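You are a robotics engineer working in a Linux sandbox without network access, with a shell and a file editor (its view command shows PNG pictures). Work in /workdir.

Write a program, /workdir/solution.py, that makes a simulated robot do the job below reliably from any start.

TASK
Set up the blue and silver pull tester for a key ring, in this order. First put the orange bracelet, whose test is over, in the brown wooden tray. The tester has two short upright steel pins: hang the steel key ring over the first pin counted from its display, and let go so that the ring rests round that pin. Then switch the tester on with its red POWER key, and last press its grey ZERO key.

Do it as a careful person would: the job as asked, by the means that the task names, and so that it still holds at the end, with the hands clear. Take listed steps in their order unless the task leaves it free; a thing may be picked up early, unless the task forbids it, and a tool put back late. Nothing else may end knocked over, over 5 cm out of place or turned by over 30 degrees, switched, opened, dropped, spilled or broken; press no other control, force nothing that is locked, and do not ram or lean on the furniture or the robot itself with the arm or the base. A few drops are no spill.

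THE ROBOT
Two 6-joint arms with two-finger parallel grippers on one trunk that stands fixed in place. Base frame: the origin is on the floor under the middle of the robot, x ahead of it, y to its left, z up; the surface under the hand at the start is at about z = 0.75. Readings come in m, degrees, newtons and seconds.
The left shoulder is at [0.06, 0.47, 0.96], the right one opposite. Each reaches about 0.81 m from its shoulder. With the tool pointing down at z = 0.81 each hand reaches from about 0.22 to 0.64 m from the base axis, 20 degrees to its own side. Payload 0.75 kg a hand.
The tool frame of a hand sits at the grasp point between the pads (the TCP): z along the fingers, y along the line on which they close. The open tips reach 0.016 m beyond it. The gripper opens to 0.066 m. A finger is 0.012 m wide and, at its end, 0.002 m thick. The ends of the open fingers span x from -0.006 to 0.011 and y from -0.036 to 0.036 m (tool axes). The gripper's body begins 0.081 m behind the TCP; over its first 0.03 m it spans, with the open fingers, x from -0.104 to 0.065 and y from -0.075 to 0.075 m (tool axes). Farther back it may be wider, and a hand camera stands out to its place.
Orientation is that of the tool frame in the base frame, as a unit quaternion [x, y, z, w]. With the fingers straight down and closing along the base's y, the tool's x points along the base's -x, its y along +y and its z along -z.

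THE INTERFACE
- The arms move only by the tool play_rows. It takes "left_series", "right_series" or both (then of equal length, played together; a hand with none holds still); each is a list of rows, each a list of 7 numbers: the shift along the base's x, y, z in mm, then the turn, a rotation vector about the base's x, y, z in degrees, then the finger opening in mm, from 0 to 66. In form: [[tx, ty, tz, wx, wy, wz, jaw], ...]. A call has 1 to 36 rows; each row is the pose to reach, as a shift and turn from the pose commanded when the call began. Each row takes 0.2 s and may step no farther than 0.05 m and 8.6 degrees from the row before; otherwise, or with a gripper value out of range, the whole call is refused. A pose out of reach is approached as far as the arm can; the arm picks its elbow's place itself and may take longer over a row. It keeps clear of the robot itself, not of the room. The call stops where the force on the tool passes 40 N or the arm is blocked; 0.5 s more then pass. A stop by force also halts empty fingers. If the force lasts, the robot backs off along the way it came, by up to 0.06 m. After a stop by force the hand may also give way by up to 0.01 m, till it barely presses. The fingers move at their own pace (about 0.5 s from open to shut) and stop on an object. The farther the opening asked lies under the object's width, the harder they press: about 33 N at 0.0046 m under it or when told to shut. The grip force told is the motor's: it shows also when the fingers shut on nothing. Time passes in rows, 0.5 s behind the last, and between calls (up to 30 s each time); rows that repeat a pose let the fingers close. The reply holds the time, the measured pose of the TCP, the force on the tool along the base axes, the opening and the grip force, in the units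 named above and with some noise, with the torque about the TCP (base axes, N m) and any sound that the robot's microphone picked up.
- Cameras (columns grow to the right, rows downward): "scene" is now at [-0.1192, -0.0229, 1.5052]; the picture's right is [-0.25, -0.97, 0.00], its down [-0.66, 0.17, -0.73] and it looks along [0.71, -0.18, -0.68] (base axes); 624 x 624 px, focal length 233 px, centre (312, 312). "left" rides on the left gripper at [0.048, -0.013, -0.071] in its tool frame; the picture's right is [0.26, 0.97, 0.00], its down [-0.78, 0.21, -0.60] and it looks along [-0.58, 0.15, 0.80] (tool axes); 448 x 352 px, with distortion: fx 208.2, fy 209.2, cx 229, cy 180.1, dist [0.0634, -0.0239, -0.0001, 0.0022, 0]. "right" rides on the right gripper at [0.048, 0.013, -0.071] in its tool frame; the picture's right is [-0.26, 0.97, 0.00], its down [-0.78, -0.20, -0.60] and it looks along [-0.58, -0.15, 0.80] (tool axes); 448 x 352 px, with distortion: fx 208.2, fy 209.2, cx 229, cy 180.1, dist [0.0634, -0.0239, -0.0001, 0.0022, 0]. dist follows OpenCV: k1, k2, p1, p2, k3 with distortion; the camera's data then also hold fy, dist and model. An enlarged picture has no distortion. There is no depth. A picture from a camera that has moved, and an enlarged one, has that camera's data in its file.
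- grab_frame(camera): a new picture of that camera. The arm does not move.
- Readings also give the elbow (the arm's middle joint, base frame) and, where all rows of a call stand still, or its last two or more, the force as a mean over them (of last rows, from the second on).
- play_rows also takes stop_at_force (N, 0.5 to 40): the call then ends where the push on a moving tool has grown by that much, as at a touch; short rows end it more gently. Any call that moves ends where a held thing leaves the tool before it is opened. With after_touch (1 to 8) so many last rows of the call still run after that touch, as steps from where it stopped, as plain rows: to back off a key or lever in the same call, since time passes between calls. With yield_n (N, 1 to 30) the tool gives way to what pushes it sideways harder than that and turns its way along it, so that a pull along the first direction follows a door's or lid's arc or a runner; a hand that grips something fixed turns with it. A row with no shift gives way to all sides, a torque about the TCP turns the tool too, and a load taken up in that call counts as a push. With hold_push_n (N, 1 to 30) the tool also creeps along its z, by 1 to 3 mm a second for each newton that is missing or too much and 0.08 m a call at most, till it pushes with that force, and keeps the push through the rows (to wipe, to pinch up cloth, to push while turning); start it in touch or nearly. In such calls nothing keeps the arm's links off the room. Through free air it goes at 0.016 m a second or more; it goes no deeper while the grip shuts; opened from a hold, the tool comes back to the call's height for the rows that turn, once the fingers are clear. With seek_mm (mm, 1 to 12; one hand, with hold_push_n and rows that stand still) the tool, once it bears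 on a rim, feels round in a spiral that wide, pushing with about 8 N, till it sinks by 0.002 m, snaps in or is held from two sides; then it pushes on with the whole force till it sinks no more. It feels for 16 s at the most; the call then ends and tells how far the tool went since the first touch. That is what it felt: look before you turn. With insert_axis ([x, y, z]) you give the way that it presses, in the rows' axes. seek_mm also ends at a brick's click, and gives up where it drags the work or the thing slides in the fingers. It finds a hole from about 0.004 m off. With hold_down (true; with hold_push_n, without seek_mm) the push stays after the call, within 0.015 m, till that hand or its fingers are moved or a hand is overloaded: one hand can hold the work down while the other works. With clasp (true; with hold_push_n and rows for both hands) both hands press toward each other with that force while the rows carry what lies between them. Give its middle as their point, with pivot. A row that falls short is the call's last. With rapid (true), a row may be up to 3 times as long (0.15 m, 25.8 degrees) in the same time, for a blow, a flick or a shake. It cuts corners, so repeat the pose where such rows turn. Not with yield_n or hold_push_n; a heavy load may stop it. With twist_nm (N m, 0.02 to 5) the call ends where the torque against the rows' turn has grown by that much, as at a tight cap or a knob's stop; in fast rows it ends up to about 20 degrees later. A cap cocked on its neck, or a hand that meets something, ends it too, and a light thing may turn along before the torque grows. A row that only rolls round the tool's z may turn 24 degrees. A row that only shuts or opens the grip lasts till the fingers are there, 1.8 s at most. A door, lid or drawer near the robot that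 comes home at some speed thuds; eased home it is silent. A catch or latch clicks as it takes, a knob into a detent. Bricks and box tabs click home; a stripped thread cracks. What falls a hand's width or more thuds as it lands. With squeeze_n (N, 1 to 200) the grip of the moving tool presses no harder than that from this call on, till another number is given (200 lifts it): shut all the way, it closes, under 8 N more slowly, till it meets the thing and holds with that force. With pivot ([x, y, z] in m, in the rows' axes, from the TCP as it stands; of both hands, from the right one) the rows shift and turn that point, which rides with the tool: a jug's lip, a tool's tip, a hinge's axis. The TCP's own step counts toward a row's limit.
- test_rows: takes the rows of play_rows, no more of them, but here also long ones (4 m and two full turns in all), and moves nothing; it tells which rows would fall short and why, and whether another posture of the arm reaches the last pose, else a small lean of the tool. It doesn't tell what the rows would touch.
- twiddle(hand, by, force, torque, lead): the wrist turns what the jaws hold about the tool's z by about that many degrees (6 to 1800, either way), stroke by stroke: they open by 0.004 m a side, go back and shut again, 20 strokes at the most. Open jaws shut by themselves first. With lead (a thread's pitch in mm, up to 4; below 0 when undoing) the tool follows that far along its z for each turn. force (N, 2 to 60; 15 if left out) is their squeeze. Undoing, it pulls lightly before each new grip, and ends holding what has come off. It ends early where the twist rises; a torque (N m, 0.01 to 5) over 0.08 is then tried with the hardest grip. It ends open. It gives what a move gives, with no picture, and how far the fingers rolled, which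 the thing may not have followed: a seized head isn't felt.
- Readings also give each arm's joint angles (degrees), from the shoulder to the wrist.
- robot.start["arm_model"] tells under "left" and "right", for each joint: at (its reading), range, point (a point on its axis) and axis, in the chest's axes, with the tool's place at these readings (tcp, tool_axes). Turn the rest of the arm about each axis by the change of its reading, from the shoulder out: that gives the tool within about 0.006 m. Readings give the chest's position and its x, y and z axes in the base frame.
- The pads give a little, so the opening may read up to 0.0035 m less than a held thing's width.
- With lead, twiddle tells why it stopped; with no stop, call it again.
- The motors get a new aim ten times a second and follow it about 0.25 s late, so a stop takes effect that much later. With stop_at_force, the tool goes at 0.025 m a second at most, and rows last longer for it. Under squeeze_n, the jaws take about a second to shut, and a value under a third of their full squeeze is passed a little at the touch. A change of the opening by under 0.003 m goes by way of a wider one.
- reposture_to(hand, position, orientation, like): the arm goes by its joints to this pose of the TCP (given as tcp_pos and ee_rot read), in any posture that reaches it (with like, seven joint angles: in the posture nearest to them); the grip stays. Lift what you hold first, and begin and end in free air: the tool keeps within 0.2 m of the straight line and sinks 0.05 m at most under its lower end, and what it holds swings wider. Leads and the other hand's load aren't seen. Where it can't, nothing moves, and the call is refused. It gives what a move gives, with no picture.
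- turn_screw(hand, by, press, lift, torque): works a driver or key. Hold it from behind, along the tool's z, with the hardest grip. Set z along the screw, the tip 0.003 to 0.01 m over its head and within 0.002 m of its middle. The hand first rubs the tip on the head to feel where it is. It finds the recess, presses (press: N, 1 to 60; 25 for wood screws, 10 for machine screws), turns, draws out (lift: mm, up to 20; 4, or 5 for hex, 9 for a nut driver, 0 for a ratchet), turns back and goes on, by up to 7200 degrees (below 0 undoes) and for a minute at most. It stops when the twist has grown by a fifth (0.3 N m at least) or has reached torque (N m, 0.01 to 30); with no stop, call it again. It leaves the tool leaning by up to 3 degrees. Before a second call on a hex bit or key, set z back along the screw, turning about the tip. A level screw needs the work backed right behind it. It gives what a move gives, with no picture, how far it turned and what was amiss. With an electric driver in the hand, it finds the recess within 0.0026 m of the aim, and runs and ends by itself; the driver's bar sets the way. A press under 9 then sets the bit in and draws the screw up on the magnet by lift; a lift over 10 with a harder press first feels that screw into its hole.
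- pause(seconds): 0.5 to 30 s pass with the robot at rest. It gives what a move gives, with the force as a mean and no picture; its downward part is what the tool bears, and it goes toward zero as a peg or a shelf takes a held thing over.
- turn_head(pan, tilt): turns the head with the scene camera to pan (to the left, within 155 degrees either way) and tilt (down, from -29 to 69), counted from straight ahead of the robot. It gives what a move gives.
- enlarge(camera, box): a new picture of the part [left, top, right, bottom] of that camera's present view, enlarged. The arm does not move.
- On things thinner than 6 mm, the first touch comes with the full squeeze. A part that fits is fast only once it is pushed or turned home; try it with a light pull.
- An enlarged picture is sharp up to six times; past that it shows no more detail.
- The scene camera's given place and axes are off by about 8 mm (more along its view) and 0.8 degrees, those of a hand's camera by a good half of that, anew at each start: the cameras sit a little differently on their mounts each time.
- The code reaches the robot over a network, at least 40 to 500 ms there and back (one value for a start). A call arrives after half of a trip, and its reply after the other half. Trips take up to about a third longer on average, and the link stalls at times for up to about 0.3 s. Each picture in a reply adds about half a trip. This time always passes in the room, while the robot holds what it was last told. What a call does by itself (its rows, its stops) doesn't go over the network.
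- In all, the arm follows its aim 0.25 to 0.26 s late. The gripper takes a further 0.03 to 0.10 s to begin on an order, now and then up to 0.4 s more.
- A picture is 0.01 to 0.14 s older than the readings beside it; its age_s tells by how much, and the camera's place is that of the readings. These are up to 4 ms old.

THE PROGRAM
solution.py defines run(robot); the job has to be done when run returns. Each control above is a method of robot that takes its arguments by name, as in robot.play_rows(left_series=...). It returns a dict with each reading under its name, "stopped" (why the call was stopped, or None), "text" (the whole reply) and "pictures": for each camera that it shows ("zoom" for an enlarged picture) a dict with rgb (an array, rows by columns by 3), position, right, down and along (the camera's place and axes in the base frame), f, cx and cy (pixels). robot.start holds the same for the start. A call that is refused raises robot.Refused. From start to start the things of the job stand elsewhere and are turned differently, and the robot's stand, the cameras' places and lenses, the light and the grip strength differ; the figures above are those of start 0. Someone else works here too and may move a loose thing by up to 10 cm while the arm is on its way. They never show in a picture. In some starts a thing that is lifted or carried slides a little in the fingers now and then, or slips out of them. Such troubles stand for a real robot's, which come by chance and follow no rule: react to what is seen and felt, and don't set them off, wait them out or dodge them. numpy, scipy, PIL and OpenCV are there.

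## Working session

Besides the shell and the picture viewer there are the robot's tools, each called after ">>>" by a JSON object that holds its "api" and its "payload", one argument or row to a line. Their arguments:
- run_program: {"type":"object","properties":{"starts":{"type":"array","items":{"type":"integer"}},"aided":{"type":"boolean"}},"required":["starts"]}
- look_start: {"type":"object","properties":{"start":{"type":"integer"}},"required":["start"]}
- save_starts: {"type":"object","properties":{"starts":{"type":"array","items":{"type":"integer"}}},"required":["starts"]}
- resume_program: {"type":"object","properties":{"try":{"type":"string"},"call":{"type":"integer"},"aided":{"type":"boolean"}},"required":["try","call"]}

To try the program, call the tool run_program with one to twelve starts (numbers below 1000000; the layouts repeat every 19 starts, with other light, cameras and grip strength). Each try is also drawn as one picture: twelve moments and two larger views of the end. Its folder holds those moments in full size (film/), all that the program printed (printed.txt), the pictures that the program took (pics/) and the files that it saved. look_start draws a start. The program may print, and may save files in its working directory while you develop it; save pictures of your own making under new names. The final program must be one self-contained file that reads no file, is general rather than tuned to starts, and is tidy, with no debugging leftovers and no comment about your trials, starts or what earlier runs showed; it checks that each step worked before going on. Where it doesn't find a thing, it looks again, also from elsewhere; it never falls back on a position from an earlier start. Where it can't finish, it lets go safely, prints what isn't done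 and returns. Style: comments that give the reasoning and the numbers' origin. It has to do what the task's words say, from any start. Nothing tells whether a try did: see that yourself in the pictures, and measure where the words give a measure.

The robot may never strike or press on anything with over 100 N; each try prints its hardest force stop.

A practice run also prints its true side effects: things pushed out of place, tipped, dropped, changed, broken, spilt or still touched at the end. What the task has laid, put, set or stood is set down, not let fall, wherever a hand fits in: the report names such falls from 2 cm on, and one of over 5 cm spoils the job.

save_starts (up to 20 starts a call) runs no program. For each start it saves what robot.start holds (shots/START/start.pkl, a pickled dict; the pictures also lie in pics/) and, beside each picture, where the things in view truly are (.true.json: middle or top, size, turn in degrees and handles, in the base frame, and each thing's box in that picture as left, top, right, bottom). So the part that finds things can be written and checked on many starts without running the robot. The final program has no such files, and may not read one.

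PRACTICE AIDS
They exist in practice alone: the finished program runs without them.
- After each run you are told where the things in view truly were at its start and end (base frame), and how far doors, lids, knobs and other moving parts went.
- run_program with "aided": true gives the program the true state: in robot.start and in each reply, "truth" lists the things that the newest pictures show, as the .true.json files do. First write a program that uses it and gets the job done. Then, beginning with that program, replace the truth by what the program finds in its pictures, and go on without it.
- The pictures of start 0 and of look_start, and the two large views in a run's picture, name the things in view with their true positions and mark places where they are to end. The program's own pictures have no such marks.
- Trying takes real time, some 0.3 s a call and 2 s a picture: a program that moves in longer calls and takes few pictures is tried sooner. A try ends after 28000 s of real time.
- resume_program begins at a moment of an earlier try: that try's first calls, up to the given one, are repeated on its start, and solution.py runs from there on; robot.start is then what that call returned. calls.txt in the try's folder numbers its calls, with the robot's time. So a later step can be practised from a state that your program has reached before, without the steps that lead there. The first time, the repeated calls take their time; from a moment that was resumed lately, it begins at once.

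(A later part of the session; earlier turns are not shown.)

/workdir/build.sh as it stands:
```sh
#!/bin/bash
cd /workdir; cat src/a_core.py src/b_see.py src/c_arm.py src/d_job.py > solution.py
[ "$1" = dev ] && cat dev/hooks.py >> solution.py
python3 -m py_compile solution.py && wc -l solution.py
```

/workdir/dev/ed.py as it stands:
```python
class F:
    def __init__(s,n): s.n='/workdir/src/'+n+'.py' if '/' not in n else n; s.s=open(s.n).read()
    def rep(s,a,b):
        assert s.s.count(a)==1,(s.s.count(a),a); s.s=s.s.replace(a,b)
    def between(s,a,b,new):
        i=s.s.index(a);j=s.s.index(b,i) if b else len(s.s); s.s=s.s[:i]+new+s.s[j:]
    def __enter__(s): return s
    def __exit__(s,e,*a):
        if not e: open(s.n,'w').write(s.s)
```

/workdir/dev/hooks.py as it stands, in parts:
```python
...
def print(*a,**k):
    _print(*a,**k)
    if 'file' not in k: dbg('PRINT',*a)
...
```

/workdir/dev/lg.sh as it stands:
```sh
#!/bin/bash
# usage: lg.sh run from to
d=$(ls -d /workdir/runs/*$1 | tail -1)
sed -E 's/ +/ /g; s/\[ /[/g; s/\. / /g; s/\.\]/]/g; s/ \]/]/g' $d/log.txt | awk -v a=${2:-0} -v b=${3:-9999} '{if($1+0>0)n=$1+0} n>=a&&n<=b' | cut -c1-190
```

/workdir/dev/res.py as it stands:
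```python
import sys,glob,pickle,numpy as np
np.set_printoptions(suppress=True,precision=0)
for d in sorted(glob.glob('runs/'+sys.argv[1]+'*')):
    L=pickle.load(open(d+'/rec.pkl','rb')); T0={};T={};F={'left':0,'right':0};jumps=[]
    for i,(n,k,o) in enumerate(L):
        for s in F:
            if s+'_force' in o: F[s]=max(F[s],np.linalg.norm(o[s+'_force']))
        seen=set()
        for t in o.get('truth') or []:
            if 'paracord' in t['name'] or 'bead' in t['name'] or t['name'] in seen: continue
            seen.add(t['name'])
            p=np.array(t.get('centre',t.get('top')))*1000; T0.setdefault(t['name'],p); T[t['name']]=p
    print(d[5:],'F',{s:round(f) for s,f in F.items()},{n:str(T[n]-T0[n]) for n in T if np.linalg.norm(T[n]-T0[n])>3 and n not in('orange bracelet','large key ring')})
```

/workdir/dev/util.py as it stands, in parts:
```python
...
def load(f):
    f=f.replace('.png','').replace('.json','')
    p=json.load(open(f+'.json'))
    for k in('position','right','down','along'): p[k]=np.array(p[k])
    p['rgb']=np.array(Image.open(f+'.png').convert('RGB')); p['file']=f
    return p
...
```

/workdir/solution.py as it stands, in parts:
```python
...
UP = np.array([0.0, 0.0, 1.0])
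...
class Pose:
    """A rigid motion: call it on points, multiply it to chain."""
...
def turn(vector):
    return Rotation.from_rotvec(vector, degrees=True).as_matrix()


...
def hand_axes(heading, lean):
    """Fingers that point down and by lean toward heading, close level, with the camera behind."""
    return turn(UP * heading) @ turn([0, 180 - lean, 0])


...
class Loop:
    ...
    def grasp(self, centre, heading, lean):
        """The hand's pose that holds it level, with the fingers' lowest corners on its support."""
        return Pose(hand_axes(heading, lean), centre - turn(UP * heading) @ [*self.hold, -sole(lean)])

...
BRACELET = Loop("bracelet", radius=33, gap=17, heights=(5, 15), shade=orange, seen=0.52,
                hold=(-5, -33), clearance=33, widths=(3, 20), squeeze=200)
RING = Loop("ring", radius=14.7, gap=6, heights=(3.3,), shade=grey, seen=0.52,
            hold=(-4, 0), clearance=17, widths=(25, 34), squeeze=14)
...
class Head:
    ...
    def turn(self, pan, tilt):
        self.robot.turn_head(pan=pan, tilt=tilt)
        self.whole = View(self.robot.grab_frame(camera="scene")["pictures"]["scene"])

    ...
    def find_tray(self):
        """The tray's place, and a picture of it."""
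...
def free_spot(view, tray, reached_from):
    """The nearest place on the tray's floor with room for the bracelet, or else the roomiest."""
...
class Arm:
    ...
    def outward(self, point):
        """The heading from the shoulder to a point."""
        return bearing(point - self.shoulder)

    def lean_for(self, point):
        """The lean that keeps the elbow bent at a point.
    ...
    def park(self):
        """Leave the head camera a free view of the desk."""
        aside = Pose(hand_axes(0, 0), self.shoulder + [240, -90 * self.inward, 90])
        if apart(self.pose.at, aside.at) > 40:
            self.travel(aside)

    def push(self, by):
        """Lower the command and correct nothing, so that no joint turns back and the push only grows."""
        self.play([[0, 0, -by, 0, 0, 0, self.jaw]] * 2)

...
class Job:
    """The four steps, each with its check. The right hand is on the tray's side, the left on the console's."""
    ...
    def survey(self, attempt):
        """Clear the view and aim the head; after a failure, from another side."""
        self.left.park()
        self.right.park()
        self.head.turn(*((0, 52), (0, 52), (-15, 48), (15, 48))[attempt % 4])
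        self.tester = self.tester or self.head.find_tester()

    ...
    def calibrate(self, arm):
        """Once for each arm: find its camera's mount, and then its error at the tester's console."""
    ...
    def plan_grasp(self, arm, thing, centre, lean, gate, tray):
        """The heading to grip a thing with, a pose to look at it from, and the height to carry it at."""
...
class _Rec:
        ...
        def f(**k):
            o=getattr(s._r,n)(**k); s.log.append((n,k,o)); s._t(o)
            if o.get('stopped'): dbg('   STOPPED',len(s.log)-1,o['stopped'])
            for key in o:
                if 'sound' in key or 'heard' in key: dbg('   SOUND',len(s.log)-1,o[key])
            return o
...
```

>>> {"api": "run_program", "payload": {
  "starts": [1000,2001,3002,40003,50004,600005,700006,35,37,38],
  "aided": true
}}

```text
start 1000: the program ran to its end; ended at 188 s after 139 calls; force stops 0; side effects: none; picture: runs/024_start1000/film.png
truly, at the start (base frame, m): orange bracelet middle [0.315, -0.125, 0.759], turned -22.0 degrees; wooden tray top [0.665, -0.33, 0.754], turned -90.0 degrees; large key ring middle [0.322, 0.13, 0.752], turned 88.0 degrees; tester pins top [0.475, 0.03, 0.768], turned -90.0 degrees; tester power key middle [0.451, 0.152, 0.798], slid to -0.0 (shut 0.0, open 0.002); tester zero key middle [0.451, 0.12, 0.798], slid to -0.0 (shut 0.0, open 0.002); fuser plunger middle [0.55, 0.28, 0.886], slid to -0.0 (shut 0.0, open 0.022); tester slide middle [0.475, -0.053, 0.789], slid to -0.0 (shut 0.0, open 0.045); counter clear key middle [0.456, -0.214, 0.787], slid to -0.0 (shut 0.0, open 0.002); counter add key middle [0.456, -0.246, 0.787], slid to -0.0 (shut 0.0, open 0.002); blue zip pull middle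 [0.435, 0.338, 0.754], turned -85.0 degrees; tally counter middle [0.47, -0.23, 0.767], turned -90.0 degrees; cord end fuser middle [0.55, 0.35, 0.813], turned -90.0 degrees; fuser power key middle [0.52, 0.425, 0.792], slid to -0.0 (shut 0.0, open 0.002)
truly, at the end (base frame, m): orange bracelet middle [0.692, -0.302, 0.764], turned -88.0 degrees; wooden tray top [0.666, -0.329, 0.754], turned -90.0 degrees; large key ring middle [0.476, 0.045, 0.77], turned 88.0 degrees; tester pins top [0.475, 0.03, 0.768], turned -90.0 degrees; tester power key middle [0.451, 0.152, 0.798], slid to -0.0 (shut 0.0, open 0.002); tester zero key middle [0.451, 0.12, 0.798], slid to -0.0 (shut 0.0, open 0.002); rubber stamp middle [0.45, 0.59, 0.789], turned -80.0 degrees; order card middle [0.26, 0.65, 0.75], turned -86.0 degrees; ink pad middle [0.38, 0.73, 0.757], turned -90.0 degrees; fuser power key middle [0.52, 0.425, 0.792], slid to -0.0 (shut 0.0, open 0.002); red bead middle [0.635, 0.647, 0.897], turned -90.0 degrees; length of olive paracord middle [0.428, -0.693, 0.752]; length of olive paracord middle [0.416, -0.713, 0.752]; length of olive paracord middle [0.48, -0.654, 0.752]; blue zip pull middle [0.435, 0.338, 0.754], turned -85.0 degrees; red bead middle [0.661, 0.666, 0.897], turned -90.0 degrees
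truly, parts that move: tester power key slides from 0 (shut) to 2 (open) mm: -0 at the start, -0 to 1.5 on the way, -0 at the end; tester zero key slides from 0 (shut) to 2 (open) mm: -0 at the start, -0 to 1.2 on the way, -0 at the end; fuser plunger slides from 0 (shut) to 22 (open) mm: -0 at the start, -0 to -0 on the way, -0 at the end; tester slide slides from 0 (shut) to 45 (open) mm: -0 at the start, -0 to -0 on the way, -0 at the end; counter clear key slides from 0 (shut) to 2 (open) mm: -0 at the start, -0 to -0 on the way, -0 at the end; counter add key slides from 0 (shut) to 2 (open) mm: -0 at the start, -0 to -0 on the way, -0 at the end; fuser power key slides from 0 (shut) to 2 (open) mm: -0 at the start, -0 to -0 on the way, -0 at the end; jig slider slides from 0 (shut) to 80 (open) mm: 0 at the start, 0 to 0 on the way, 0 at the end
All four steps are done.

start 2001: the program ran to its end; ended at 297 s after 190 calls; force stops 0; side effects: none; picture: runs/024_start2001/film.png
truly, at the start (base frame, m): orange bracelet middle [0.246, -0.1, 0.759], turned 128.0 degrees; wooden tray top [0.665, -0.33, 0.754], turned -90.0 degrees; large key ring middle [0.225, 0.074, 0.752], turned 99.0 degrees; tester pins top [0.475, 0.03, 0.768], turned -90.0 degrees; tester power key middle [0.451, 0.152, 0.798], slid to -0.0 (shut 0.0, open 0.002); tester zero key middle [0.451, 0.12, 0.798], slid to -0.0 (shut 0.0, open 0.002); tester slide middle [0.475, -0.053, 0.789], slid to -0.0 (shut 0.0, open 0.045); counter clear key middle [0.456, -0.214, 0.787], slid to -0.0 (shut 0.0, open 0.002); counter add key middle [0.456, -0.246, 0.787], slid to -0.0 (shut 0.0, open 0.002); tally counter middle [0.47, -0.23, 0.767], turned -90.0 degrees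; fuser plunger middle [0.55, 0.28, 0.886], slid to -0.0 (shut 0.0, open 0.022); jig slider middle [0.635, -0.05, 0.783], slid to 0.0 (shut 0.0, open 0.08); black buckle middle [0.478, -0.366, 0.754], turned -20.0 degrees; bracelet jig middle [0.635, -0.03, 0.784], turned -90.0 degrees; tan zip pull middle [0.59, -0.337, 0.759], turned -96.0 degrees; blue zip pull middle [0.435, 0.338, 0.754], turned -85.0 degrees
truly, at the end (base frame, m): orange bracelet middle [0.697, -0.293, 0.764], turned 9.0 degrees; wooden tray top [0.665, -0.33, 0.754], turned -90.0 degrees; large key ring middle [0.477, 0.043, 0.77], turned -113.0 degrees; tester pins top [0.475, 0.03, 0.768], turned -90.0 degrees; tester power key middle [0.451, 0.152, 0.798], slid to -0.0 (shut 0.0, open 0.002); tester zero key middle [0.451, 0.12, 0.798], slid to -0.0 (shut 0.0, open 0.002); rubber stamp middle [0.45, 0.59, 0.789], turned -80.0 degrees; order card middle [0.26, 0.65, 0.75], turned -86.0 degrees; ink pad middle [0.38, 0.73, 0.757], turned -90.0 degrees; fuser power key middle [0.52, 0.425, 0.792], slid to -0.0 (shut 0.0, open 0.002); length of olive paracord middle [0.428, -0.693, 0.752]; length of olive paracord middle [0.416, -0.713, 0.752]; length of olive paracord middle [0.48, -0.654, 0.752]; blue zip pull middle [0.435, 0.338, 0.754], turned -85.0 degrees; fuser plunger middle [0.55, 0.28, 0.886], slid to -0.0 (shut 0.0, open 0.022); black bead middle [0.627, 0.744, 0.897], turned -90.0 degrees
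truly, parts that move: tester power key slides from 0 (shut) to 2 (open) mm: -0 at the start, -0 to 1.5 on the way, -0 at the end; tester zero key slides from 0 (shut) to 2 (open) mm: -0 at the start, -0 to 1.5 on the way, -0 at the end; tester slide slides from 0 (shut) to 45 (open) mm: -0 at the start, -0 to -0 on the way, -0 at the end; counter clear key slides from 0 (shut) to 2 (open) mm: -0 at the start, -0 to -0 on the way, -0 at the end; counter add key slides from 0 (shut) to 2 (open) mm: -0 at the start, -0 to -0 on the way, -0 at the end; fuser plunger slides from 0 (shut) to 22 (open) mm: -0 at the start, -0 to -0 on the way, -0 at the end; jig slider slides from 0 (shut) to 80 (open) mm: 0 at the start, 0 to 0 on the way, 0 at the end; fuser power key slides from 0 (shut) to 2 (open) mm: -0 at the start, -0 to -0 on the way, -0 at the end
Trouble: stopped in row 2 (left hand): the held thing left the tool; the commanded pose is now the measured one
All four steps are done.

start 3002: the program ran to its end; ended at 187 s after 144 calls; force stops 0; side effects: none; picture: runs/024_start3002/film.png
truly, at the start (base frame, m): orange bracelet middle [0.328, -0.331, 0.759], turned -5.0 degrees; wooden tray top [0.665, -0.38, 0.754], turned -90.0 degrees; large key ring middle [0.367, 0.013, 0.752], turned 179.0 degrees; tester pins top [0.475, -0.02, 0.768], turned -90.0 degrees; tester power key middle [0.451, 0.102, 0.798], slid to -0.0 (shut 0.0, open 0.002); tester zero key middle [0.451, 0.07, 0.798], slid to -0.0 (shut 0.0, open 0.002); fuser plunger middle [0.55, 0.23, 0.886], slid to -0.0 (shut 0.0, open 0.022); counter clear key middle [0.456, -0.264, 0.787], slid to -0.0 (shut 0.0, open 0.002); counter add key middle [0.456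, -0.296, 0.787], slid to -0.0 (shut 0.0, open 0.002); tally counter middle [0.47, -0.28, 0.767], turned -90.0 degrees; tester slide middle [0.475, -0.103, 0.789], slid to -0.0 (shut 0.0, open 0.045); blue zip pull middle [0.435, 0.288, 0.754], turned -85.0 degrees; cord end fuser middle [0.55, 0.3, 0.813], turned -90.0 degrees; black buckle middle [0.478, -0.416, 0.754], turned -20.0 degrees; black buckle tongue middle [0.472, -0.432, 0.754], turned -20.0 degrees; fuser power key middle [0.52, 0.375, 0.792], slid to -0.0 (shut 0.0, open 0.002)
truly, at the end (base frame, m): orange bracelet middle [0.693, -0.353, 0.764], turned -62.0 degrees; wooden tray top [0.665, -0.38, 0.754], turned -90.0 degrees; large key ring middle [0.477, -0.01, 0.77], turned 177.0 degrees; tester pins top [0.475, -0.02, 0.768], turned -90.0 degrees; tester power key middle [0.451, 0.102, 0.798], slid to -0.0 (shut 0.0, open 0.002); tester zero key middle [0.451, 0.07, 0.798], slid to -0.0 (shut 0.0, open 0.002); rubber stamp middle [0.45, 0.54, 0.789], turned -80.0 degrees; order card middle [0.26, 0.6, 0.75], turned -86.0 degrees; ink pad middle [0.38, 0.68, 0.757], turned -90.0 degrees; red bead middle [0.636, 0.597, 0.897], turned -90.0 degrees; black buckle tongue middle [0.472, -0.432, 0.754], turned -20.0 degrees; blotted order slip middle [0.485, 0.7, 0.751], its own corners [[0.451, 0.765, 0.75], [0.444, 0.638, 0.75], [0.52, 0.635, 0.75], [0.526, 0.761, 0.751]], 100% lying open; length of olive paracord middle [0.428, -0.743, 0.752]; fuser power key middle [0.52, 0.375, 0.792], slid to -0.0 (shut 0.0, open 0.002); length of olive paracord middle [0.479, -0.705, 0.752]; black buckle middle [0.478, -0.416, 0.754], turned -20.0 degrees
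truly, parts that move: tester power key slides from 0 (shut) to 2 (open) mm: -0 at the start, -0 to 1.5 on the way, -0 at the end; tester zero key slides from 0 (shut) to 2 (open) mm: -0 at the start, -0 to 1.5 on the way, -0 at the end; fuser plunger slides from 0 (shut) to 22 (open) mm: -0 at the start, -0 to -0 on the way, -0 at the end; counter clear key slides from 0 (shut) to 2 (open) mm: -0 at the start, -0 to -0 on the way, -0 at the end; counter add key slides from 0 (shut) to 2 (open) mm: -0 at the start, -0 to -0 on the way, -0 at the end; tester slide slides from 0 (shut) to 45 (open) mm: -0 at the start, -0 to -0 on the way, -0 at the end; fuser power key slides from 0 (shut) to 2 (open) mm: -0 at the start, -0 to -0 on the way, -0 at the end; black buckle left prong turns from 0 (shut) to 11 (open) degrees: -0 at the start, -0 to -0 on the way, -0 at the end
All four steps are done.

start 40003: the program ran to its end; ended at 216 s after 145 calls; force stops 0; side effects: none; picture: runs/024_start40003/film.png
truly, at the start (base frame, m): orange bracelet middle [0.274, -0.168, 0.759], turned -44.0 degrees; wooden tray top [0.665, -0.23, 0.754], turned -90.0 degrees; large key ring middle [0.335, 0.251, 0.752], turned 4.0 degrees; tester pins top [0.475, 0.13, 0.768], turned -90.0 degrees; tester power key middle [0.451, 0.252, 0.798], slid to -0.0 (shut 0.0, open 0.002); tester zero key middle [0.451, 0.22, 0.798], slid to -0.0 (shut 0.0, open 0.002); counter clear key middle [0.456, -0.114, 0.787], slid to -0.0 (shut 0.0, open 0.002); counter add key middle [0.456, -0.146, 0.787], slid to -0.0 (shut 0.0, open 0.002); tally counter middle [0.47, -0.13, 0.767], turned -90.0 degrees; tester slide middle [0.475, 0.047, 0.789], slid to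 -0.0 (shut 0.0, open 0.045); fuser plunger middle [0.55, 0.38, 0.886], slid to -0.0 (shut 0.0, open 0.022); black buckle middle [0.478, -0.266, 0.754], turned -20.0 degrees; black buckle tongue middle [0.472, -0.282, 0.754], turned -20.0 degrees; tan zip pull middle [0.59, -0.237, 0.759], turned -96.0 degrees; jig slider middle [0.635, 0.05, 0.783], slid to 0.0 (shut 0.0, open 0.08); blue zip pull middle [0.435, 0.438, 0.754], turned -85.0 degrees
truly, at the end (base frame, m): orange bracelet middle [0.691, -0.204, 0.764], turned -135.0 degrees; wooden tray top [0.665, -0.23, 0.754], turned -90.0 degrees; large key ring middle [0.479, 0.143, 0.77], turned -2.0 degrees; tester pins top [0.475, 0.13, 0.768], turned -90.0 degrees; tester power key middle [0.451, 0.252, 0.798], slid to -0.0 (shut 0.0, open 0.002); tester zero key middle [0.451, 0.22, 0.798], slid to -0.0 (shut 0.0, open 0.002); rubber stamp middle [0.45, 0.69, 0.789], turned -80.0 degrees; fuser plunger middle [0.55, 0.38, 0.886], slid to -0.0 (shut 0.0, open 0.022); fuser power key middle [0.52, 0.525, 0.792], slid to -0.0 (shut 0.0, open 0.002); length of olive paracord middle [0.416, -0.613, 0.752]; length of olive paracord middle [0.428, -0.593, 0.752]; blue zip pull middle [0.435, 0.438, 0.754], turned -85.0 degrees; lighter button middle [0.298, -0.736, 0.755], slid to -0.0 (shut 0.0, open 0.004); order card middle [0.26, 0.75, 0.75], turned -86.0 degrees; yellow lighter middle [0.263, -0.745, 0.756], turned -177.0 degrees; length of olive paracord middle [0.48, -0.554, 0.752]
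truly, parts that move: tester power key slides from 0 (shut) to 2 (open) mm: -0 at the start, -0 to 1.5 on the way, -0 at the end; tester zero key slides from 0 (shut) to 2 (open) mm: -0 at the start, -0 to 1.5 on the way, -0 at the end; counter clear key slides from 0 (shut) to 2 (open) mm: -0 at the start, -0 to -0 on the way, -0 at the end; counter add key slides from 0 (shut) to 2 (open) mm: -0 at the start, -0 to -0 on the way, -0 at the end; tester slide slides from 0 (shut) to 45 (open) mm: -0 at the start, -0 to -0 on the way, -0 at the end; fuser plunger slides from 0 (shut) to 22 (open) mm: -0 at the start, -0 to -0 on the way, -0 at the end; jig slider slides from 0 (shut) to 80 (open) mm: 0 at the start, 0 to 0 on the way, 0 at the end; fuser power key slides from 0 (shut) to 2 (open) mm: -0 at the start, -0 to -0 on the way, -0 at the end
All four steps are done.

start 50004: the program ran to its end; ended at 190 s after 145 calls; force stops 0; side effects: none; picture: runs/024_start50004/film.png
truly, at the start (base frame, m): orange bracelet middle [0.315, -0.075, 0.759], turned -49.0 degrees; wooden tray top [0.665, -0.33, 0.754], turned -90.0 degrees; large key ring middle [0.331, 0.041, 0.752], turned 42.0 degrees; tester pins top [0.475, 0.03, 0.768], turned -90.0 degrees; tester power key middle [0.451, 0.152, 0.798], slid to -0.0 (shut 0.0, open 0.002); tester zero key middle [0.451, 0.12, 0.798], slid to -0.0 (shut 0.0, open 0.002); fuser plunger middle [0.55, 0.28, 0.886], slid to -0.0 (shut 0.0, open 0.022); counter clear key middle [0.456, -0.214, 0.787], slid to -0.0 (shut 0.0, open 0.002); tester slide middle [0.475, -0.053, 0.789], slid to -0.0 (shut 0.0, open 0.045); counter add key middle [0.456, -0.246, 0.787], slid to -0.0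 (shut 0.0, open 0.002); blue zip pull middle [0.435, 0.338, 0.754], turned -85.0 degrees; tally counter middle [0.47, -0.23, 0.767], turned -90.0 degrees; cord end fuser middle [0.55, 0.35, 0.813], turned -90.0 degrees; fuser power key middle [0.52, 0.425, 0.792], slid to -0.0 (shut 0.0, open 0.002); black buckle middle [0.478, -0.366, 0.754], turned -20.0 degrees; jig slider middle [0.635, -0.05, 0.783], slid to 0.0 (shut 0.0, open 0.08)
truly, at the end (base frame, m): orange bracelet middle [0.688, -0.3, 0.764], turned -107.0 degrees; wooden tray top [0.664, -0.33, 0.754], turned -90.0 degrees; large key ring middle [0.478, 0.045, 0.77], turned 43.0 degrees; tester pins top [0.475, 0.03, 0.768], turned -90.0 degrees; tester power key middle [0.451, 0.152, 0.798], slid to -0.0 (shut 0.0, open 0.002); tester zero key middle [0.451, 0.12, 0.798], slid to -0.0 (shut 0.0, open 0.002); rubber stamp middle [0.45, 0.59, 0.789], turned -80.0 degrees; order card middle [0.26, 0.65, 0.75], turned -86.0 degrees; ink pad middle [0.38, 0.73, 0.757], turned -90.0 degrees; fuser power key middle [0.52, 0.425, 0.792], slid to -0.0 (shut 0.0, open 0.002); length of olive paracord middle [0.428, -0.693, 0.752]; red bead middle [0.635, 0.647, 0.897], turned -90.0 degrees; red bead middle [0.631, 0.669, 0.897], turned -90.0 degrees; length of olive paracord middle [0.416, -0.713, 0.752]; length of olive paracord middle [0.48, -0.654, 0.752]; blue zip pull middle [0.435, 0.338, 0.754], turned -85.0 degrees
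truly, parts that move: tester power key slides from 0 (shut) to 2 (open) mm: -0 at the start, -0 to 1.5 on the way, -0 at the end; tester zero key slides from 0 (shut) to 2 (open) mm: -0 at the start, -0 to 1.5 on the way, -0 at the end; fuser plunger slides from 0 (shut) to 22 (open) mm: -0 at the start, -0 to -0 on the way, -0 at the end; counter clear key slides from 0 (shut) to 2 (open) mm: -0 at the start, -0 to -0 on the way, -0 at the end; tester slide slides from 0 (shut) to 45 (open) mm: -0 at the start, -0 to -0 on the way, -0 at the end; counter add key slides from 0 (shut) to 2 (open) mm: -0 at the start, -0 to -0 on the way, -0 at the end; fuser power key slides from 0 (shut) to 2 (open) mm: -0 at the start, -0 to -0 on the way, -0 at the end; jig slider slides from 0 (shut) to 80 (open) mm: 0 at the start, 0 to 0 on the way, 0 at the end
All four steps are done.

start 600005: the program ran to its end; ended at 197 s after 150 calls; force stops 0; side effects: none; picture: runs/024_start600005/film.png
truly, at the start (base frame, m): orange bracelet middle [0.354, -0.247, 0.759], turned 109.0 degrees; wooden tray top [0.665, -0.28, 0.754], turned -90.0 degrees; large key ring middle [0.242, 0.044, 0.752], turned -35.0 degrees; tester pins top [0.475, 0.08, 0.768], turned -90.0 degrees; tester power key middle [0.451, 0.202, 0.798], slid to -0.0 (shut 0.0, open 0.002); tester zero key middle [0.451, 0.17, 0.798], slid to -0.0 (shut 0.0, open 0.002); counter clear key middle [0.456, -0.164, 0.787], slid to -0.0 (shut 0.0, open 0.002); counter add key middle [0.456, -0.196, 0.787], slid to -0.0 (shut 0.0, open 0.002); tester slide middle [0.475, -0.003, 0.789], slid to -0.0 (shut 0.0, open 0.045); tally counter middle [0.47, -0.18, 0.767], turned -90.0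 degrees; fuser plunger middle [0.55, 0.33, 0.886], slid to -0.0 (shut 0.0, open 0.022)
truly, at the end (base frame, m): orange bracelet middle [0.695, -0.249, 0.764], turned 54.0 degrees; wooden tray top [0.665, -0.28, 0.754], turned -90.0 degrees; large key ring middle [0.478, 0.096, 0.77], turned 42.0 degrees; tester pins top [0.475, 0.08, 0.768], turned -90.0 degrees; tester power key middle [0.451, 0.202, 0.798], slid to -0.0 (shut 0.0, open 0.002); tester zero key middle [0.451, 0.17, 0.798], slid to -0.0 (shut 0.0, open 0.002); rubber stamp middle [0.45, 0.64, 0.789], turned -80.0 degrees; order card middle [0.26, 0.7, 0.75], turned -86.0 degrees; fuser power key middle [0.52, 0.475, 0.792], slid to -0.0 (shut 0.0, open 0.002); length of olive paracord middle [0.428, -0.643, 0.752]; length of olive paracord middle [0.416, -0.663, 0.752]; fuser plunger middle [0.55, 0.33, 0.886], slid to -0.0 (shut 0.0, open 0.022); blue zip pull middle [0.435, 0.388, 0.754], turned -85.0 degrees; length of olive paracord middle [0.48, -0.604, 0.752]; ink pad middle [0.38, 0.78, 0.757], turned -90.0 degrees; red bead middle [0.635, 0.697, 0.897], turned -90.0 degrees
truly, parts that move: tester power key slides from 0 (shut) to 2 (open) mm: -0 at the start, -0 to 1.5 on the way, -0 at the end; tester zero key slides from 0 (shut) to 2 (open) mm: -0 at the start, -0 to 1.5 on the way, -0 at the end; counter clear key slides from 0 (shut) to 2 (open) mm: -0 at the start, -0 to -0 on the way, -0 at the end; counter add key slides from 0 (shut) to 2 (open) mm: -0 at the start, -0 to -0 on the way, -0 at the end; tester slide slides from 0 (shut) to 45 (open) mm: -0 at the start, -0 to -0 on the way, -0 at the end; fuser plunger slides from 0 (shut) to 22 (open) mm: -0 at the start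, -0 to -0 on the way, -0 at the end; fuser power key slides from 0 (shut) to 2 (open) mm: -0 at the start, -0 to -0 on the way, -0 at the end; black buckle left prong turns from 0 (shut) to 11 (open) degrees: -0 at the start, -0 to -0 on the way, -0 at the end
All four steps are done.

start 700006: the program ran to its end; ended at 207 s after 155 calls; force stops 0; side effects: none; picture: runs/024_start700006/film.png
truly, at the start (base frame, m): orange bracelet middle [0.274, -0.168, 0.759], turned -44.0 degrees; wooden tray top [0.665, -0.23, 0.754], turned -90.0 degrees; large key ring middle [0.335, 0.251, 0.752], turned 4.0 degrees; tester pins top [0.475, 0.13, 0.768], turned -90.0 degrees; tester power key middle [0.451, 0.252, 0.798], slid to -0.0 (shut 0.0, open 0.002); tester zero key middle [0.451, 0.22, 0.798], slid to -0.0 (shut 0.0, open 0.002); fuser plunger middle [0.55, 0.38, 0.886], slid to -0.0 (shut 0.0, open 0.022); counter clear key middle [0.456, -0.114, 0.787], slid to -0.0 (shut 0.0, open 0.002); counter add key middle [0.456, -0.146, 0.787], slid to -0.0 (shut 0.0, open 0.002); tester slide middle [0.475, 0.047, 0.789], slid to -0.0 (shut 0.0, open 0.045); tally counter middle [0.47, -0.13, 0.767], turned -90.0 degrees; blue zip pull middle [0.435, 0.438, 0.754], turned -85.0 degrees; cord end fuser middle [0.55, 0.45, 0.813], turned -90.0 degrees; black buckle middle [0.478, -0.266, 0.754], turned -20.0 degrees; fuser power key middle [0.52, 0.525, 0.792], slid to -0.0 (shut 0.0, open 0.002); black buckle tongue middle [0.472, -0.282, 0.754], turned -20.0 degrees
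truly, at the end (base frame, m): orange bracelet middle [0.689, -0.197, 0.764], turned -137.0 degrees; wooden tray top [0.665, -0.23, 0.754], turned -90.0 degrees; large key ring middle [0.479, 0.143, 0.77], turned -2.0 degrees; tester pins top [0.475, 0.13, 0.768], turned -90.0 degrees; tester power key middle [0.451, 0.252, 0.798], slid to -0.0 (shut 0.0, open 0.002); tester zero key middle [0.451, 0.22, 0.798], slid to -0.0 (shut 0.0, open 0.002); fuser plunger middle [0.55, 0.38, 0.886], slid to -0.0 (shut 0.0, open 0.022); rubber stamp middle [0.45, 0.69, 0.789], turned -80.0 degrees; fuser power key middle [0.52, 0.525, 0.792], slid to -0.0 (shut 0.0, open 0.002); length of olive paracord middle [0.416, -0.613, 0.752]; length of olive paracord middle [0.428, -0.593, 0.752]; blue zip pull middle [0.435, 0.438, 0.754], turned -85.0 degrees; lighter button middle [0.298, -0.736, 0.755], slid to -0.0 (shut 0.0, open 0.004); order card middle [0.26, 0.75, 0.75], turned -86.0 degrees; yellow lighter middle [0.263, -0.745, 0.756], turned -177.0 degrees; length of olive paracord middle [0.479, -0.555, 0.752]
truly, parts that move: tester power key slides from 0 (shut) to 2 (open) mm: -0 at the start, -0 to 1.5 on the way, -0 at the end; tester zero key slides from 0 (shut) to 2 (open) mm: -0 at the start, -0 to 1.5 on the way, -0 at the end; fuser plunger slides from 0 (shut) to 22 (open) mm: -0 at the start, -0 to -0 on the way, -0 at the end; counter clear key slides from 0 (shut) to 2 (open) mm: -0 at the start, -0 to -0 on the way, -0 at the end; counter add key slides from 0 (shut) to 2 (open) mm: -0 at the start, -0 to -0 on the way, -0 at the end; tester slide slides from 0 (shut) to 45 (open) mm: -0 at the start, -0 to -0 on the way, -0 at the end; fuser power key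 slides from 0 (shut) to 2 (open) mm: -0 at the start, -0 to -0 on the way, -0 at the end; jig slider slides from 0 (shut) to 80 (open) mm: 0 at the start, 0 to 0 on the way, 0 at the end
All four steps are done.

start 35: the program ran to its end; ended at 239 s after 154 calls; force stops 0; side effects: none; picture: runs/024_start35/film.png
truly, at the start (base frame, m): orange bracelet middle [0.262, -0.222, 0.759], turned 80.0 degrees; wooden tray top [0.665, -0.28, 0.754], turned -90.0 degrees; large key ring middle [0.318, 0.004, 0.752], turned 147.0 degrees; tester pins top [0.475, 0.08, 0.768], turned -90.0 degrees; tester power key middle [0.451, 0.202, 0.798], slid to -0.0 (shut 0.0, open 0.002); tester zero key middle [0.451, 0.17, 0.798], slid to -0.0 (shut 0.0, open 0.002); counter clear key middle [0.456, -0.164, 0.787], slid to -0.0 (shut 0.0, open 0.002); counter add key middle [0.456, -0.196, 0.787], slid to -0.0 (shut 0.0, open 0.002); tester slide middle [0.475, -0.003, 0.789], slid to -0.0 (shut 0.0, open 0.045); tally counter middle [0.47, -0.18, 0.767], turned -90.0 degrees; fuser plunger middle [0.55, 0.33, 0.886], slid to -0.0 (shut 0.0, open 0.022); black buckle middle [0.478, -0.316, 0.754], turned -20.0 degrees; black buckle tongue middle [0.472, -0.332, 0.754], turned -20.0 degrees; jig slider middle [0.635, 0.0, 0.783], slid to 0.0 (shut 0.0, open 0.08); tan zip pull middle [0.59, -0.287, 0.759], turned -96.0 degrees; bracelet jig middle [0.635, 0.02, 0.784], turned -90.0 degrees
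truly, at the end (base frame, m): orange bracelet middle [0.694, -0.246, 0.764], turned -14.0 degrees; wooden tray top [0.665, -0.28, 0.754], turned -90.0 degrees; large key ring middle [0.48, 0.092, 0.77], turned 140.0 degrees; tester pins top [0.475, 0.08, 0.768], turned -90.0 degrees; tester power key middle [0.451, 0.202, 0.798], slid to -0.0 (shut 0.0, open 0.002); tester zero key middle [0.451, 0.17, 0.798], slid to -0.0 (shut 0.0, open 0.002); rubber stamp middle [0.45, 0.64, 0.789], turned -80.0 degrees; order card middle [0.26, 0.7, 0.75], turned -86.0 degrees; fuser power key middle [0.52, 0.475, 0.792], slid to -0.0 (shut 0.0, open 0.002); length of olive paracord middle [0.428, -0.643, 0.752]; length of olive paracord middle [0.416, -0.663, 0.752]; length of olive paracord middle [0.48, -0.604, 0.752]; blue zip pull middle [0.435, 0.388, 0.754], turned -85.0 degrees; ink pad middle [0.38, 0.78, 0.757], turned -90.0 degrees; fuser plunger middle [0.55, 0.33, 0.886], slid to -0.0 (shut 0.0, open 0.022); red bead middle [0.635, 0.697, 0.897], turned -90.0 degrees
truly, parts that move: tester power key slides from 0 (shut) to 2 (open) mm: -0 at the start, -0 to 1.5 on the way, -0 at the end; tester zero key slides from 0 (shut) to 2 (open) mm: -0 at the start, -0 to 1.5 on the way, -0 at the end; counter clear key slides from 0 (shut) to 2 (open) mm: -0 at the start, -0 to -0 on the way, -0 at the end; counter add key slides from 0 (shut) to 2 (open) mm: -0 at the start, -0 to -0 on the way, -0 at the end; tester slide slides from 0 (shut) to 45 (open) mm: -0 at the start, -0 to -0 on the way, -0 at the end; fuser plunger slides from 0 (shut) to 22 (open) mm: -0 at the start, -0 to -0 on the way, -0 at the end; jig slider slides from 0 (shut) to 80 (open) mm: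 0 at the start, 0 to 0 on the way, 0 at the end; fuser power key slides from 0 (shut) to 2 (open) mm: -0 at the start, -0 to -0 on the way, -0 at the end
All four steps are done.

start 37: the program ran to its end; ended at 208 s after 151 calls; force stops 0; side effects: none; picture: runs/024_start37/film.png
truly, at the start (base frame, m): orange bracelet middle [0.265, -0.087, 0.759], turned -6.0 degrees; wooden tray top [0.715, -0.28, 0.754], turned -90.0 degrees; large key ring middle [0.384, 0.132, 0.752], turned 117.0 degrees; tester pins top [0.525, 0.08, 0.768], turned -90.0 degrees; tester power key middle [0.501, 0.202, 0.798], slid to -0.0 (shut 0.0, open 0.002); tester zero key middle [0.501, 0.17, 0.798], slid to -0.0 (shut 0.0, open 0.002); counter clear key middle [0.506, -0.164, 0.787], slid to -0.0 (shut 0.0, open 0.002); counter add key middle [0.506, -0.196, 0.787], slid to -0.0 (shut 0.0, open 0.002); tester slide middle [0.525, -0.003, 0.789], slid to -0.0 (shut 0.0, open 0.045); tally counter middle [0.52, -0.18, 0.767], turned -90.0 degrees; fuser plunger middle [0.6, 0.33, 0.886], slid to -0.0 (shut 0.0, open 0.022); blue zip pull middle [0.485, 0.388, 0.754], turned -85.0 degrees
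truly, at the end (base frame, m): orange bracelet middle [0.74, -0.253, 0.764], turned -112.0 degrees; wooden tray top [0.715, -0.28, 0.754], turned -90.0 degrees; large key ring middle [0.526, 0.093, 0.77], turned 134.0 degrees; tester pins top [0.525, 0.08, 0.768], turned -90.0 degrees; tester power key middle [0.501, 0.202, 0.798], slid to -0.0 (shut 0.0, open 0.002); tester zero key middle [0.501, 0.17, 0.798], slid to -0.0 (shut 0.0, open 0.002); order card middle [0.31, 0.7, 0.75], turned -86.0 degrees; rubber stamp middle [0.5, 0.64, 0.789], turned -80.0 degrees; length of olive paracord middle [0.478, -0.643, 0.752]; length of olive paracord middle [0.466, -0.663, 0.752]; fuser power key middle [0.57, 0.475, 0.792], slid to -0.0 (shut 0.0, open 0.002); lighter button middle [0.348, -0.786, 0.755], slid to -0.0 (shut 0.0, open 0.004); yellow lighter middle [0.313, -0.795, 0.756], turned -177.0 degrees; ink pad middle [0.43, 0.78, 0.757], turned -90.0 degrees; blue zip pull middle [0.485, 0.388, 0.754], turned -85.0 degrees; length of olive paracord middle [0.529, -0.605, 0.752]
truly, parts that move: tester power key slides from 0 (shut) to 2 (open) mm: -0 at the start, -0 to 1.5 on the way, -0 at the end; tester zero key slides from 0 (shut) to 2 (open) mm: -0 at the start, -0 to 1.5 on the way, -0 at the end; counter clear key slides from 0 (shut) to 2 (open) mm: -0 at the start, -0 to -0 on the way, -0 at the end; counter add key slides from 0 (shut) to 2 (open) mm: -0 at the start, -0 to -0 on the way, -0 at the end; tester slide slides from 0 (shut) to 45 (open) mm: -0 at the start, -0 to -0 on the way, -0 at the end; fuser plunger slides from 0 (shut) to 22 (open) mm: -0 at the start, -0 to -0 on the way, -0 at the end; fuser power key slides from 0 (shut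) to 2 (open) mm: -0 at the start, -0 to -0 on the way, -0 at the end; jig slider slides from 0 (shut) to 80 (open) mm: 0 at the start, 0 to 0 on the way, 0 at the end
All four steps are done.

start 38: the program ran to its end; ended at 193 s after 143 calls; force stops 0; side effects: none; picture: runs/024_start38/film.png
truly, at the start (base frame, m): orange bracelet middle [0.328, -0.331, 0.759], turned -5.0 degrees; wooden tray top [0.665, -0.38, 0.754], turned -90.0 degrees; large key ring middle [0.367, 0.013, 0.752], turned 179.0 degrees; tester pins top [0.475, -0.02, 0.768], turned -90.0 degrees; tester power key middle [0.451, 0.102, 0.798], slid to -0.0 (shut 0.0, open 0.002); tester zero key middle [0.451, 0.07, 0.798], slid to -0.0 (shut 0.0, open 0.002); fuser plunger middle [0.55, 0.23, 0.886], slid to -0.0 (shut 0.0, open 0.022); blue zip pull middle [0.435, 0.288, 0.754], turned -85.0 degrees; counter clear key middle [0.456, -0.264, 0.787], slid to -0.0 (shut 0.0, open 0.002); tester slide middle [0.475, -0.103, 0.789], slid to -0.0 (shut 0.0, open 0.045); counter add key middle [0.456, -0.296, 0.787], slid to -0.0 (shut 0.0, open 0.002); cord end fuser middle [0.55, 0.3, 0.813], turned -90.0 degrees; tally counter middle [0.47, -0.28, 0.767], turned -90.0 degrees; fuser power key middle [0.52, 0.375, 0.792], slid to -0.0 (shut 0.0, open 0.002); black buckle middle [0.478, -0.416, 0.754], turned -20.0 degrees
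truly, at the end (base frame, m): orange bracelet middle [0.693, -0.351, 0.764], turned -63.0 degrees; wooden tray top [0.665, -0.379, 0.754], turned -90.0 degrees; large key ring middle [0.475, -0.007, 0.77], turned 178.0 degrees; tester pins top [0.475, -0.02, 0.768], turned -90.0 degrees; tester power key middle [0.451, 0.102, 0.798], slid to -0.0 (shut 0.0, open 0.002); tester zero key middle [0.451, 0.07, 0.798], slid to -0.0 (shut 0.0, open 0.002); rubber stamp middle [0.45, 0.54, 0.789], turned -80.0 degrees; order card middle [0.26, 0.6, 0.75], turned -86.0 degrees; ink pad middle [0.38, 0.68, 0.757], turned -90.0 degrees; red bead middle [0.632, 0.619, 0.897], turned -90.0 degrees; red bead middle [0.636, 0.597, 0.897], turned -90.0 degrees; black buckle tongue middle [0.472, -0.432, 0.754], turned -20.0 degrees; blotted order slip middle [0.485, 0.7, 0.751], its own corners [[0.451, 0.765, 0.75], [0.444, 0.638, 0.75], [0.52, 0.635, 0.75], [0.526, 0.761, 0.751]], 100% lying open; red bead middle [0.661, 0.615, 0.897], turned -90.0 degrees; fuser power key middle [0.52, 0.375, 0.792], slid to -0.0 (shut 0.0, open 0.002); length of olive paracord middle [0.428, -0.743, 0.752]
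truly, parts that move: tester power key slides from 0 (shut) to 2 (open) mm: -0 at the start, -0 to 1.5 on the way, -0 at the end; tester zero key slides from 0 (shut) to 2 (open) mm: -0 at the start, -0 to 1.5 on the way, -0 at the end; fuser plunger slides from 0 (shut) to 22 (open) mm: -0 at the start, -0 to -0 on the way, -0 at the end; counter clear key slides from 0 (shut) to 2 (open) mm: -0 at the start, -0 to -0 on the way, -0 at the end; tester slide slides from 0 (shut) to 45 (open) mm: -0 at the start, -0 to -0 on the way, -0 at the end; counter add key slides from 0 (shut) to 2 (open) mm: -0 at the start, -0 to -0 on the way, -0 at the end; fuser power key slides from 0 (shut) to 2 (open) mm: -0 at the start, -0 to -0 on the way, -0 at the end; black buckle left prong turns from 0 (shut) to 11 (open) degrees: -0 at the start, -0 to -0 on the way, -0 at the end
All four steps are done.
```

```bash
cd /workdir && python3 dev/res.py 024; dev/lg.sh 024_start1000 105 140 | grep -E "push|SOUND|move" | cut -c1-100 | tail -22; cat > dev/moved.py <<'E'
import sys,glob,pickle,numpy as np
np.set_printoptions(suppress=True,precision=0)
for d in sorted(sum([glob.glob('runs/'+p+'*') for p in sys.argv[1:]],[])):
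    L=pickle.load(open(d+'/rec.pkl','rb')); T={}
    for i,(n,k,o) in enumerate(L):
        for t in o.get('truth') or []:
            if t['name'] not in('orange bracelet','large key ring','wooden tray'): continue
            p=np.array(t.get('centre',t.get('top')))*1000
            if t['name'] in T and T[t['name']] is not None and np.linalg.norm(p-T[t['name']])>8:
                dist=min([np.linalg.norm(np.array(o[s+'_tcp_pos'])*1000-p) for s in('left','right') if s+'_tcp_pos' in o] or [0])
                if dist>70: print(d,i,t['name'],T[t['name']],p,round(dist))
                T[t['name']]=None
            T.setdefault(t['name'],p)
E
python3 dev/moved.py 016 018 023 024
```

```text
024_start1000 F {'left': 28, 'right': 22} {}
024_start2001 F {'left': 28, 'right': 24} {}
024_start3002 F {'left': 27, 'right': 28} {}
024_start35 F {'left': 23, 'right': 28} {}
024_start37 F {'left': 26, 'right': 32} {}
024_start38 F {'left': 28, 'right': 24} {}
024_start40003 F {'left': 30, 'right': 24} {}
024_start50004 F {'left': 29, 'right': 27} {}
024_start600005 F {'left': 23, 'right': 25} {}
024_start700006 F {'left': 19, 'right': 29} {}
108 move l [446.4 170.4 109.2] err [-0.8 2.9 -5.9] [0.4 -0.1 0.3] Fz 1.0 w 65.9 q [38 23 97 2 45 6] 
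111 move l [458.5 160.7 65.3] err [-2.7 3.4 0] [-0 0.3 -0] Fz 2.4 w 0.0 q [38 29 95 3 40 4] 
112 move l [458.5 160.7 65.3] err [0.3 0.4 -0.2] [0 0 0] Fz 1.1 w 0.0 q [38 30 94 2 40 5] 
113 move l [458.5 160.7 55.3] err [0.5 -1.1 0.8] [-0 -0.1 -0.2] Fz 5.4 w 0.0 q [38 31 95 2 39 5] 
114 push 3.0 [458.9 159.6 53.3] Fz 5.4 
 SOUND 115 click
115 push 3.0 [459.2 159.6 51.8] Fz 8.1 
116 push 2.0 [459.2 159.6 51.7] Fz 10.2 
117 move l [458.5 160.7 96.3] err [0.5 -0.5 -8.7] [0.5 0.5 0] Fz -9.7 w 0.0 q [38 28 93 2 45 5] 
118 move l [459 160.3 120] err [-0.3 0.1 -1.1] [0.1 0.3 0.1] Fz -10.0 w 0.0 q [38 25 90 2 50 5] 
119 move l [305.7 563.4 300.6] err [-0.7 -4.3 12.6] [-0.4 -0.9 0] Fz -10.0 w 0.0 q [-20 -20 107 3 92
126 move l [447.1 139 109.2] err [-0.4 3.8 -8.9] [0.7 0.2 0.1] Fz 1.5 w 65.9 q [41 27 91 2 47 5] 
129 move l [458.7 128.7 65.3] err [-2.1 1.1 -1.3] [-0.2 0.2 -0.1] Fz 2.9 w 0.0 q [41 33 89 2 43 5] 
130 move l [458.7 128.7 55.3] err [-0.1 0.2 0.7] [0.2 0.3 -0.2] Fz 3.0 w 0.0 q [41 34 88 2 42 5] 
131 push 3.0 [459.8 127.7 54.7] Fz 4.3 
 SOUND 132 click
132 push 3.0 [460.3 127.4 52.7] Fz 5.0 
133 push 2.0 [461.2 126.6 52.1] Fz 6.2 
134 move l [458.7 128.7 96.3] err [-3 2.2 -8.1] [0.8 0.7 0.1] Fz -9.7 w 0.0 q [41 31 87 2 48 6] 
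135 move l [455.7 131 120] err [0.3 -0.7 0.3] [-0.3 -0.2 0.1] Fz -9.2 w 0.0 q [41 28 85 2 52 6] 
136 move l [306.1 563.3 300.2] err [0.7 -1.1 11.2] [-0.3 -0.8 0.1] Fz -9.5 w 0.0 q [-21 -19 107 3 91
runs/018_start22 77 wooden tray [ 715. -280.  754.] [ 726. -280.  754.] 109
```

```bash
cd /workdir && PYTHONPATH=dev python3 - <<'E'
from ed import F
with F('d_job') as f:
    f.rep('''            self.last_key = key
            arm.push(2)     # the key's whole travel
''','''            self.last_key, at_click = key, arm.upward_force
            for _ in range(3):      # on to the end of the key's travel, where the force rises
                if arm.upward_force < at_click + 2.5:
                    arm.push(2)
''')
E
cat > dev/exp_cover.py <<'E'

def _run(robot):
    job=Job(robot); job.survey(0); t=job.tester
    tray,view=job.head.find_tray()
    for arm,thing,xs,ys in((job.left,RING,(150,180,210,260),(-100,-20,60,140,220,300,360)),(job.right,BRACELET,(160,190,220,280,380),(-430,-340,-250,-160,-70,0,75))):
        job.calibrate(arm); arm.jaw=48.
        if thing is RING:
            lean=arm.lean_for(t.at); gate=Pose(hand_axes(-70,lean),t([-105,5,40]))
        else:
            spot=free_spot(view,tray,arm.shoulder); lean,outward=arm.lean_for(spot),arm.outward(spot); ahead=turn(UP*outward)[:,0]
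            gate=BRACELET.grasp(arm.shoulder*[1,1,0]+330*ahead+UP*42,outward+70,lean)
        print(thing.name,round(lean),*['%7d'%y for y in ys])
        for x in xs:
            row=[]
            for y in ys:
                try: h,_,z=job.plan_grasp(arm,thing,np.array([x,y,0.]),lean,gate,None); row.append('%d/%d'%(h,z))
                except Trouble: row.append('X')
            print(x,*['%7s'%r for r in row])
        arm.park()
E
./build.sh dev; cat dev/exp_cover.py >> solution.py
```

```text
1150 solution.py
```

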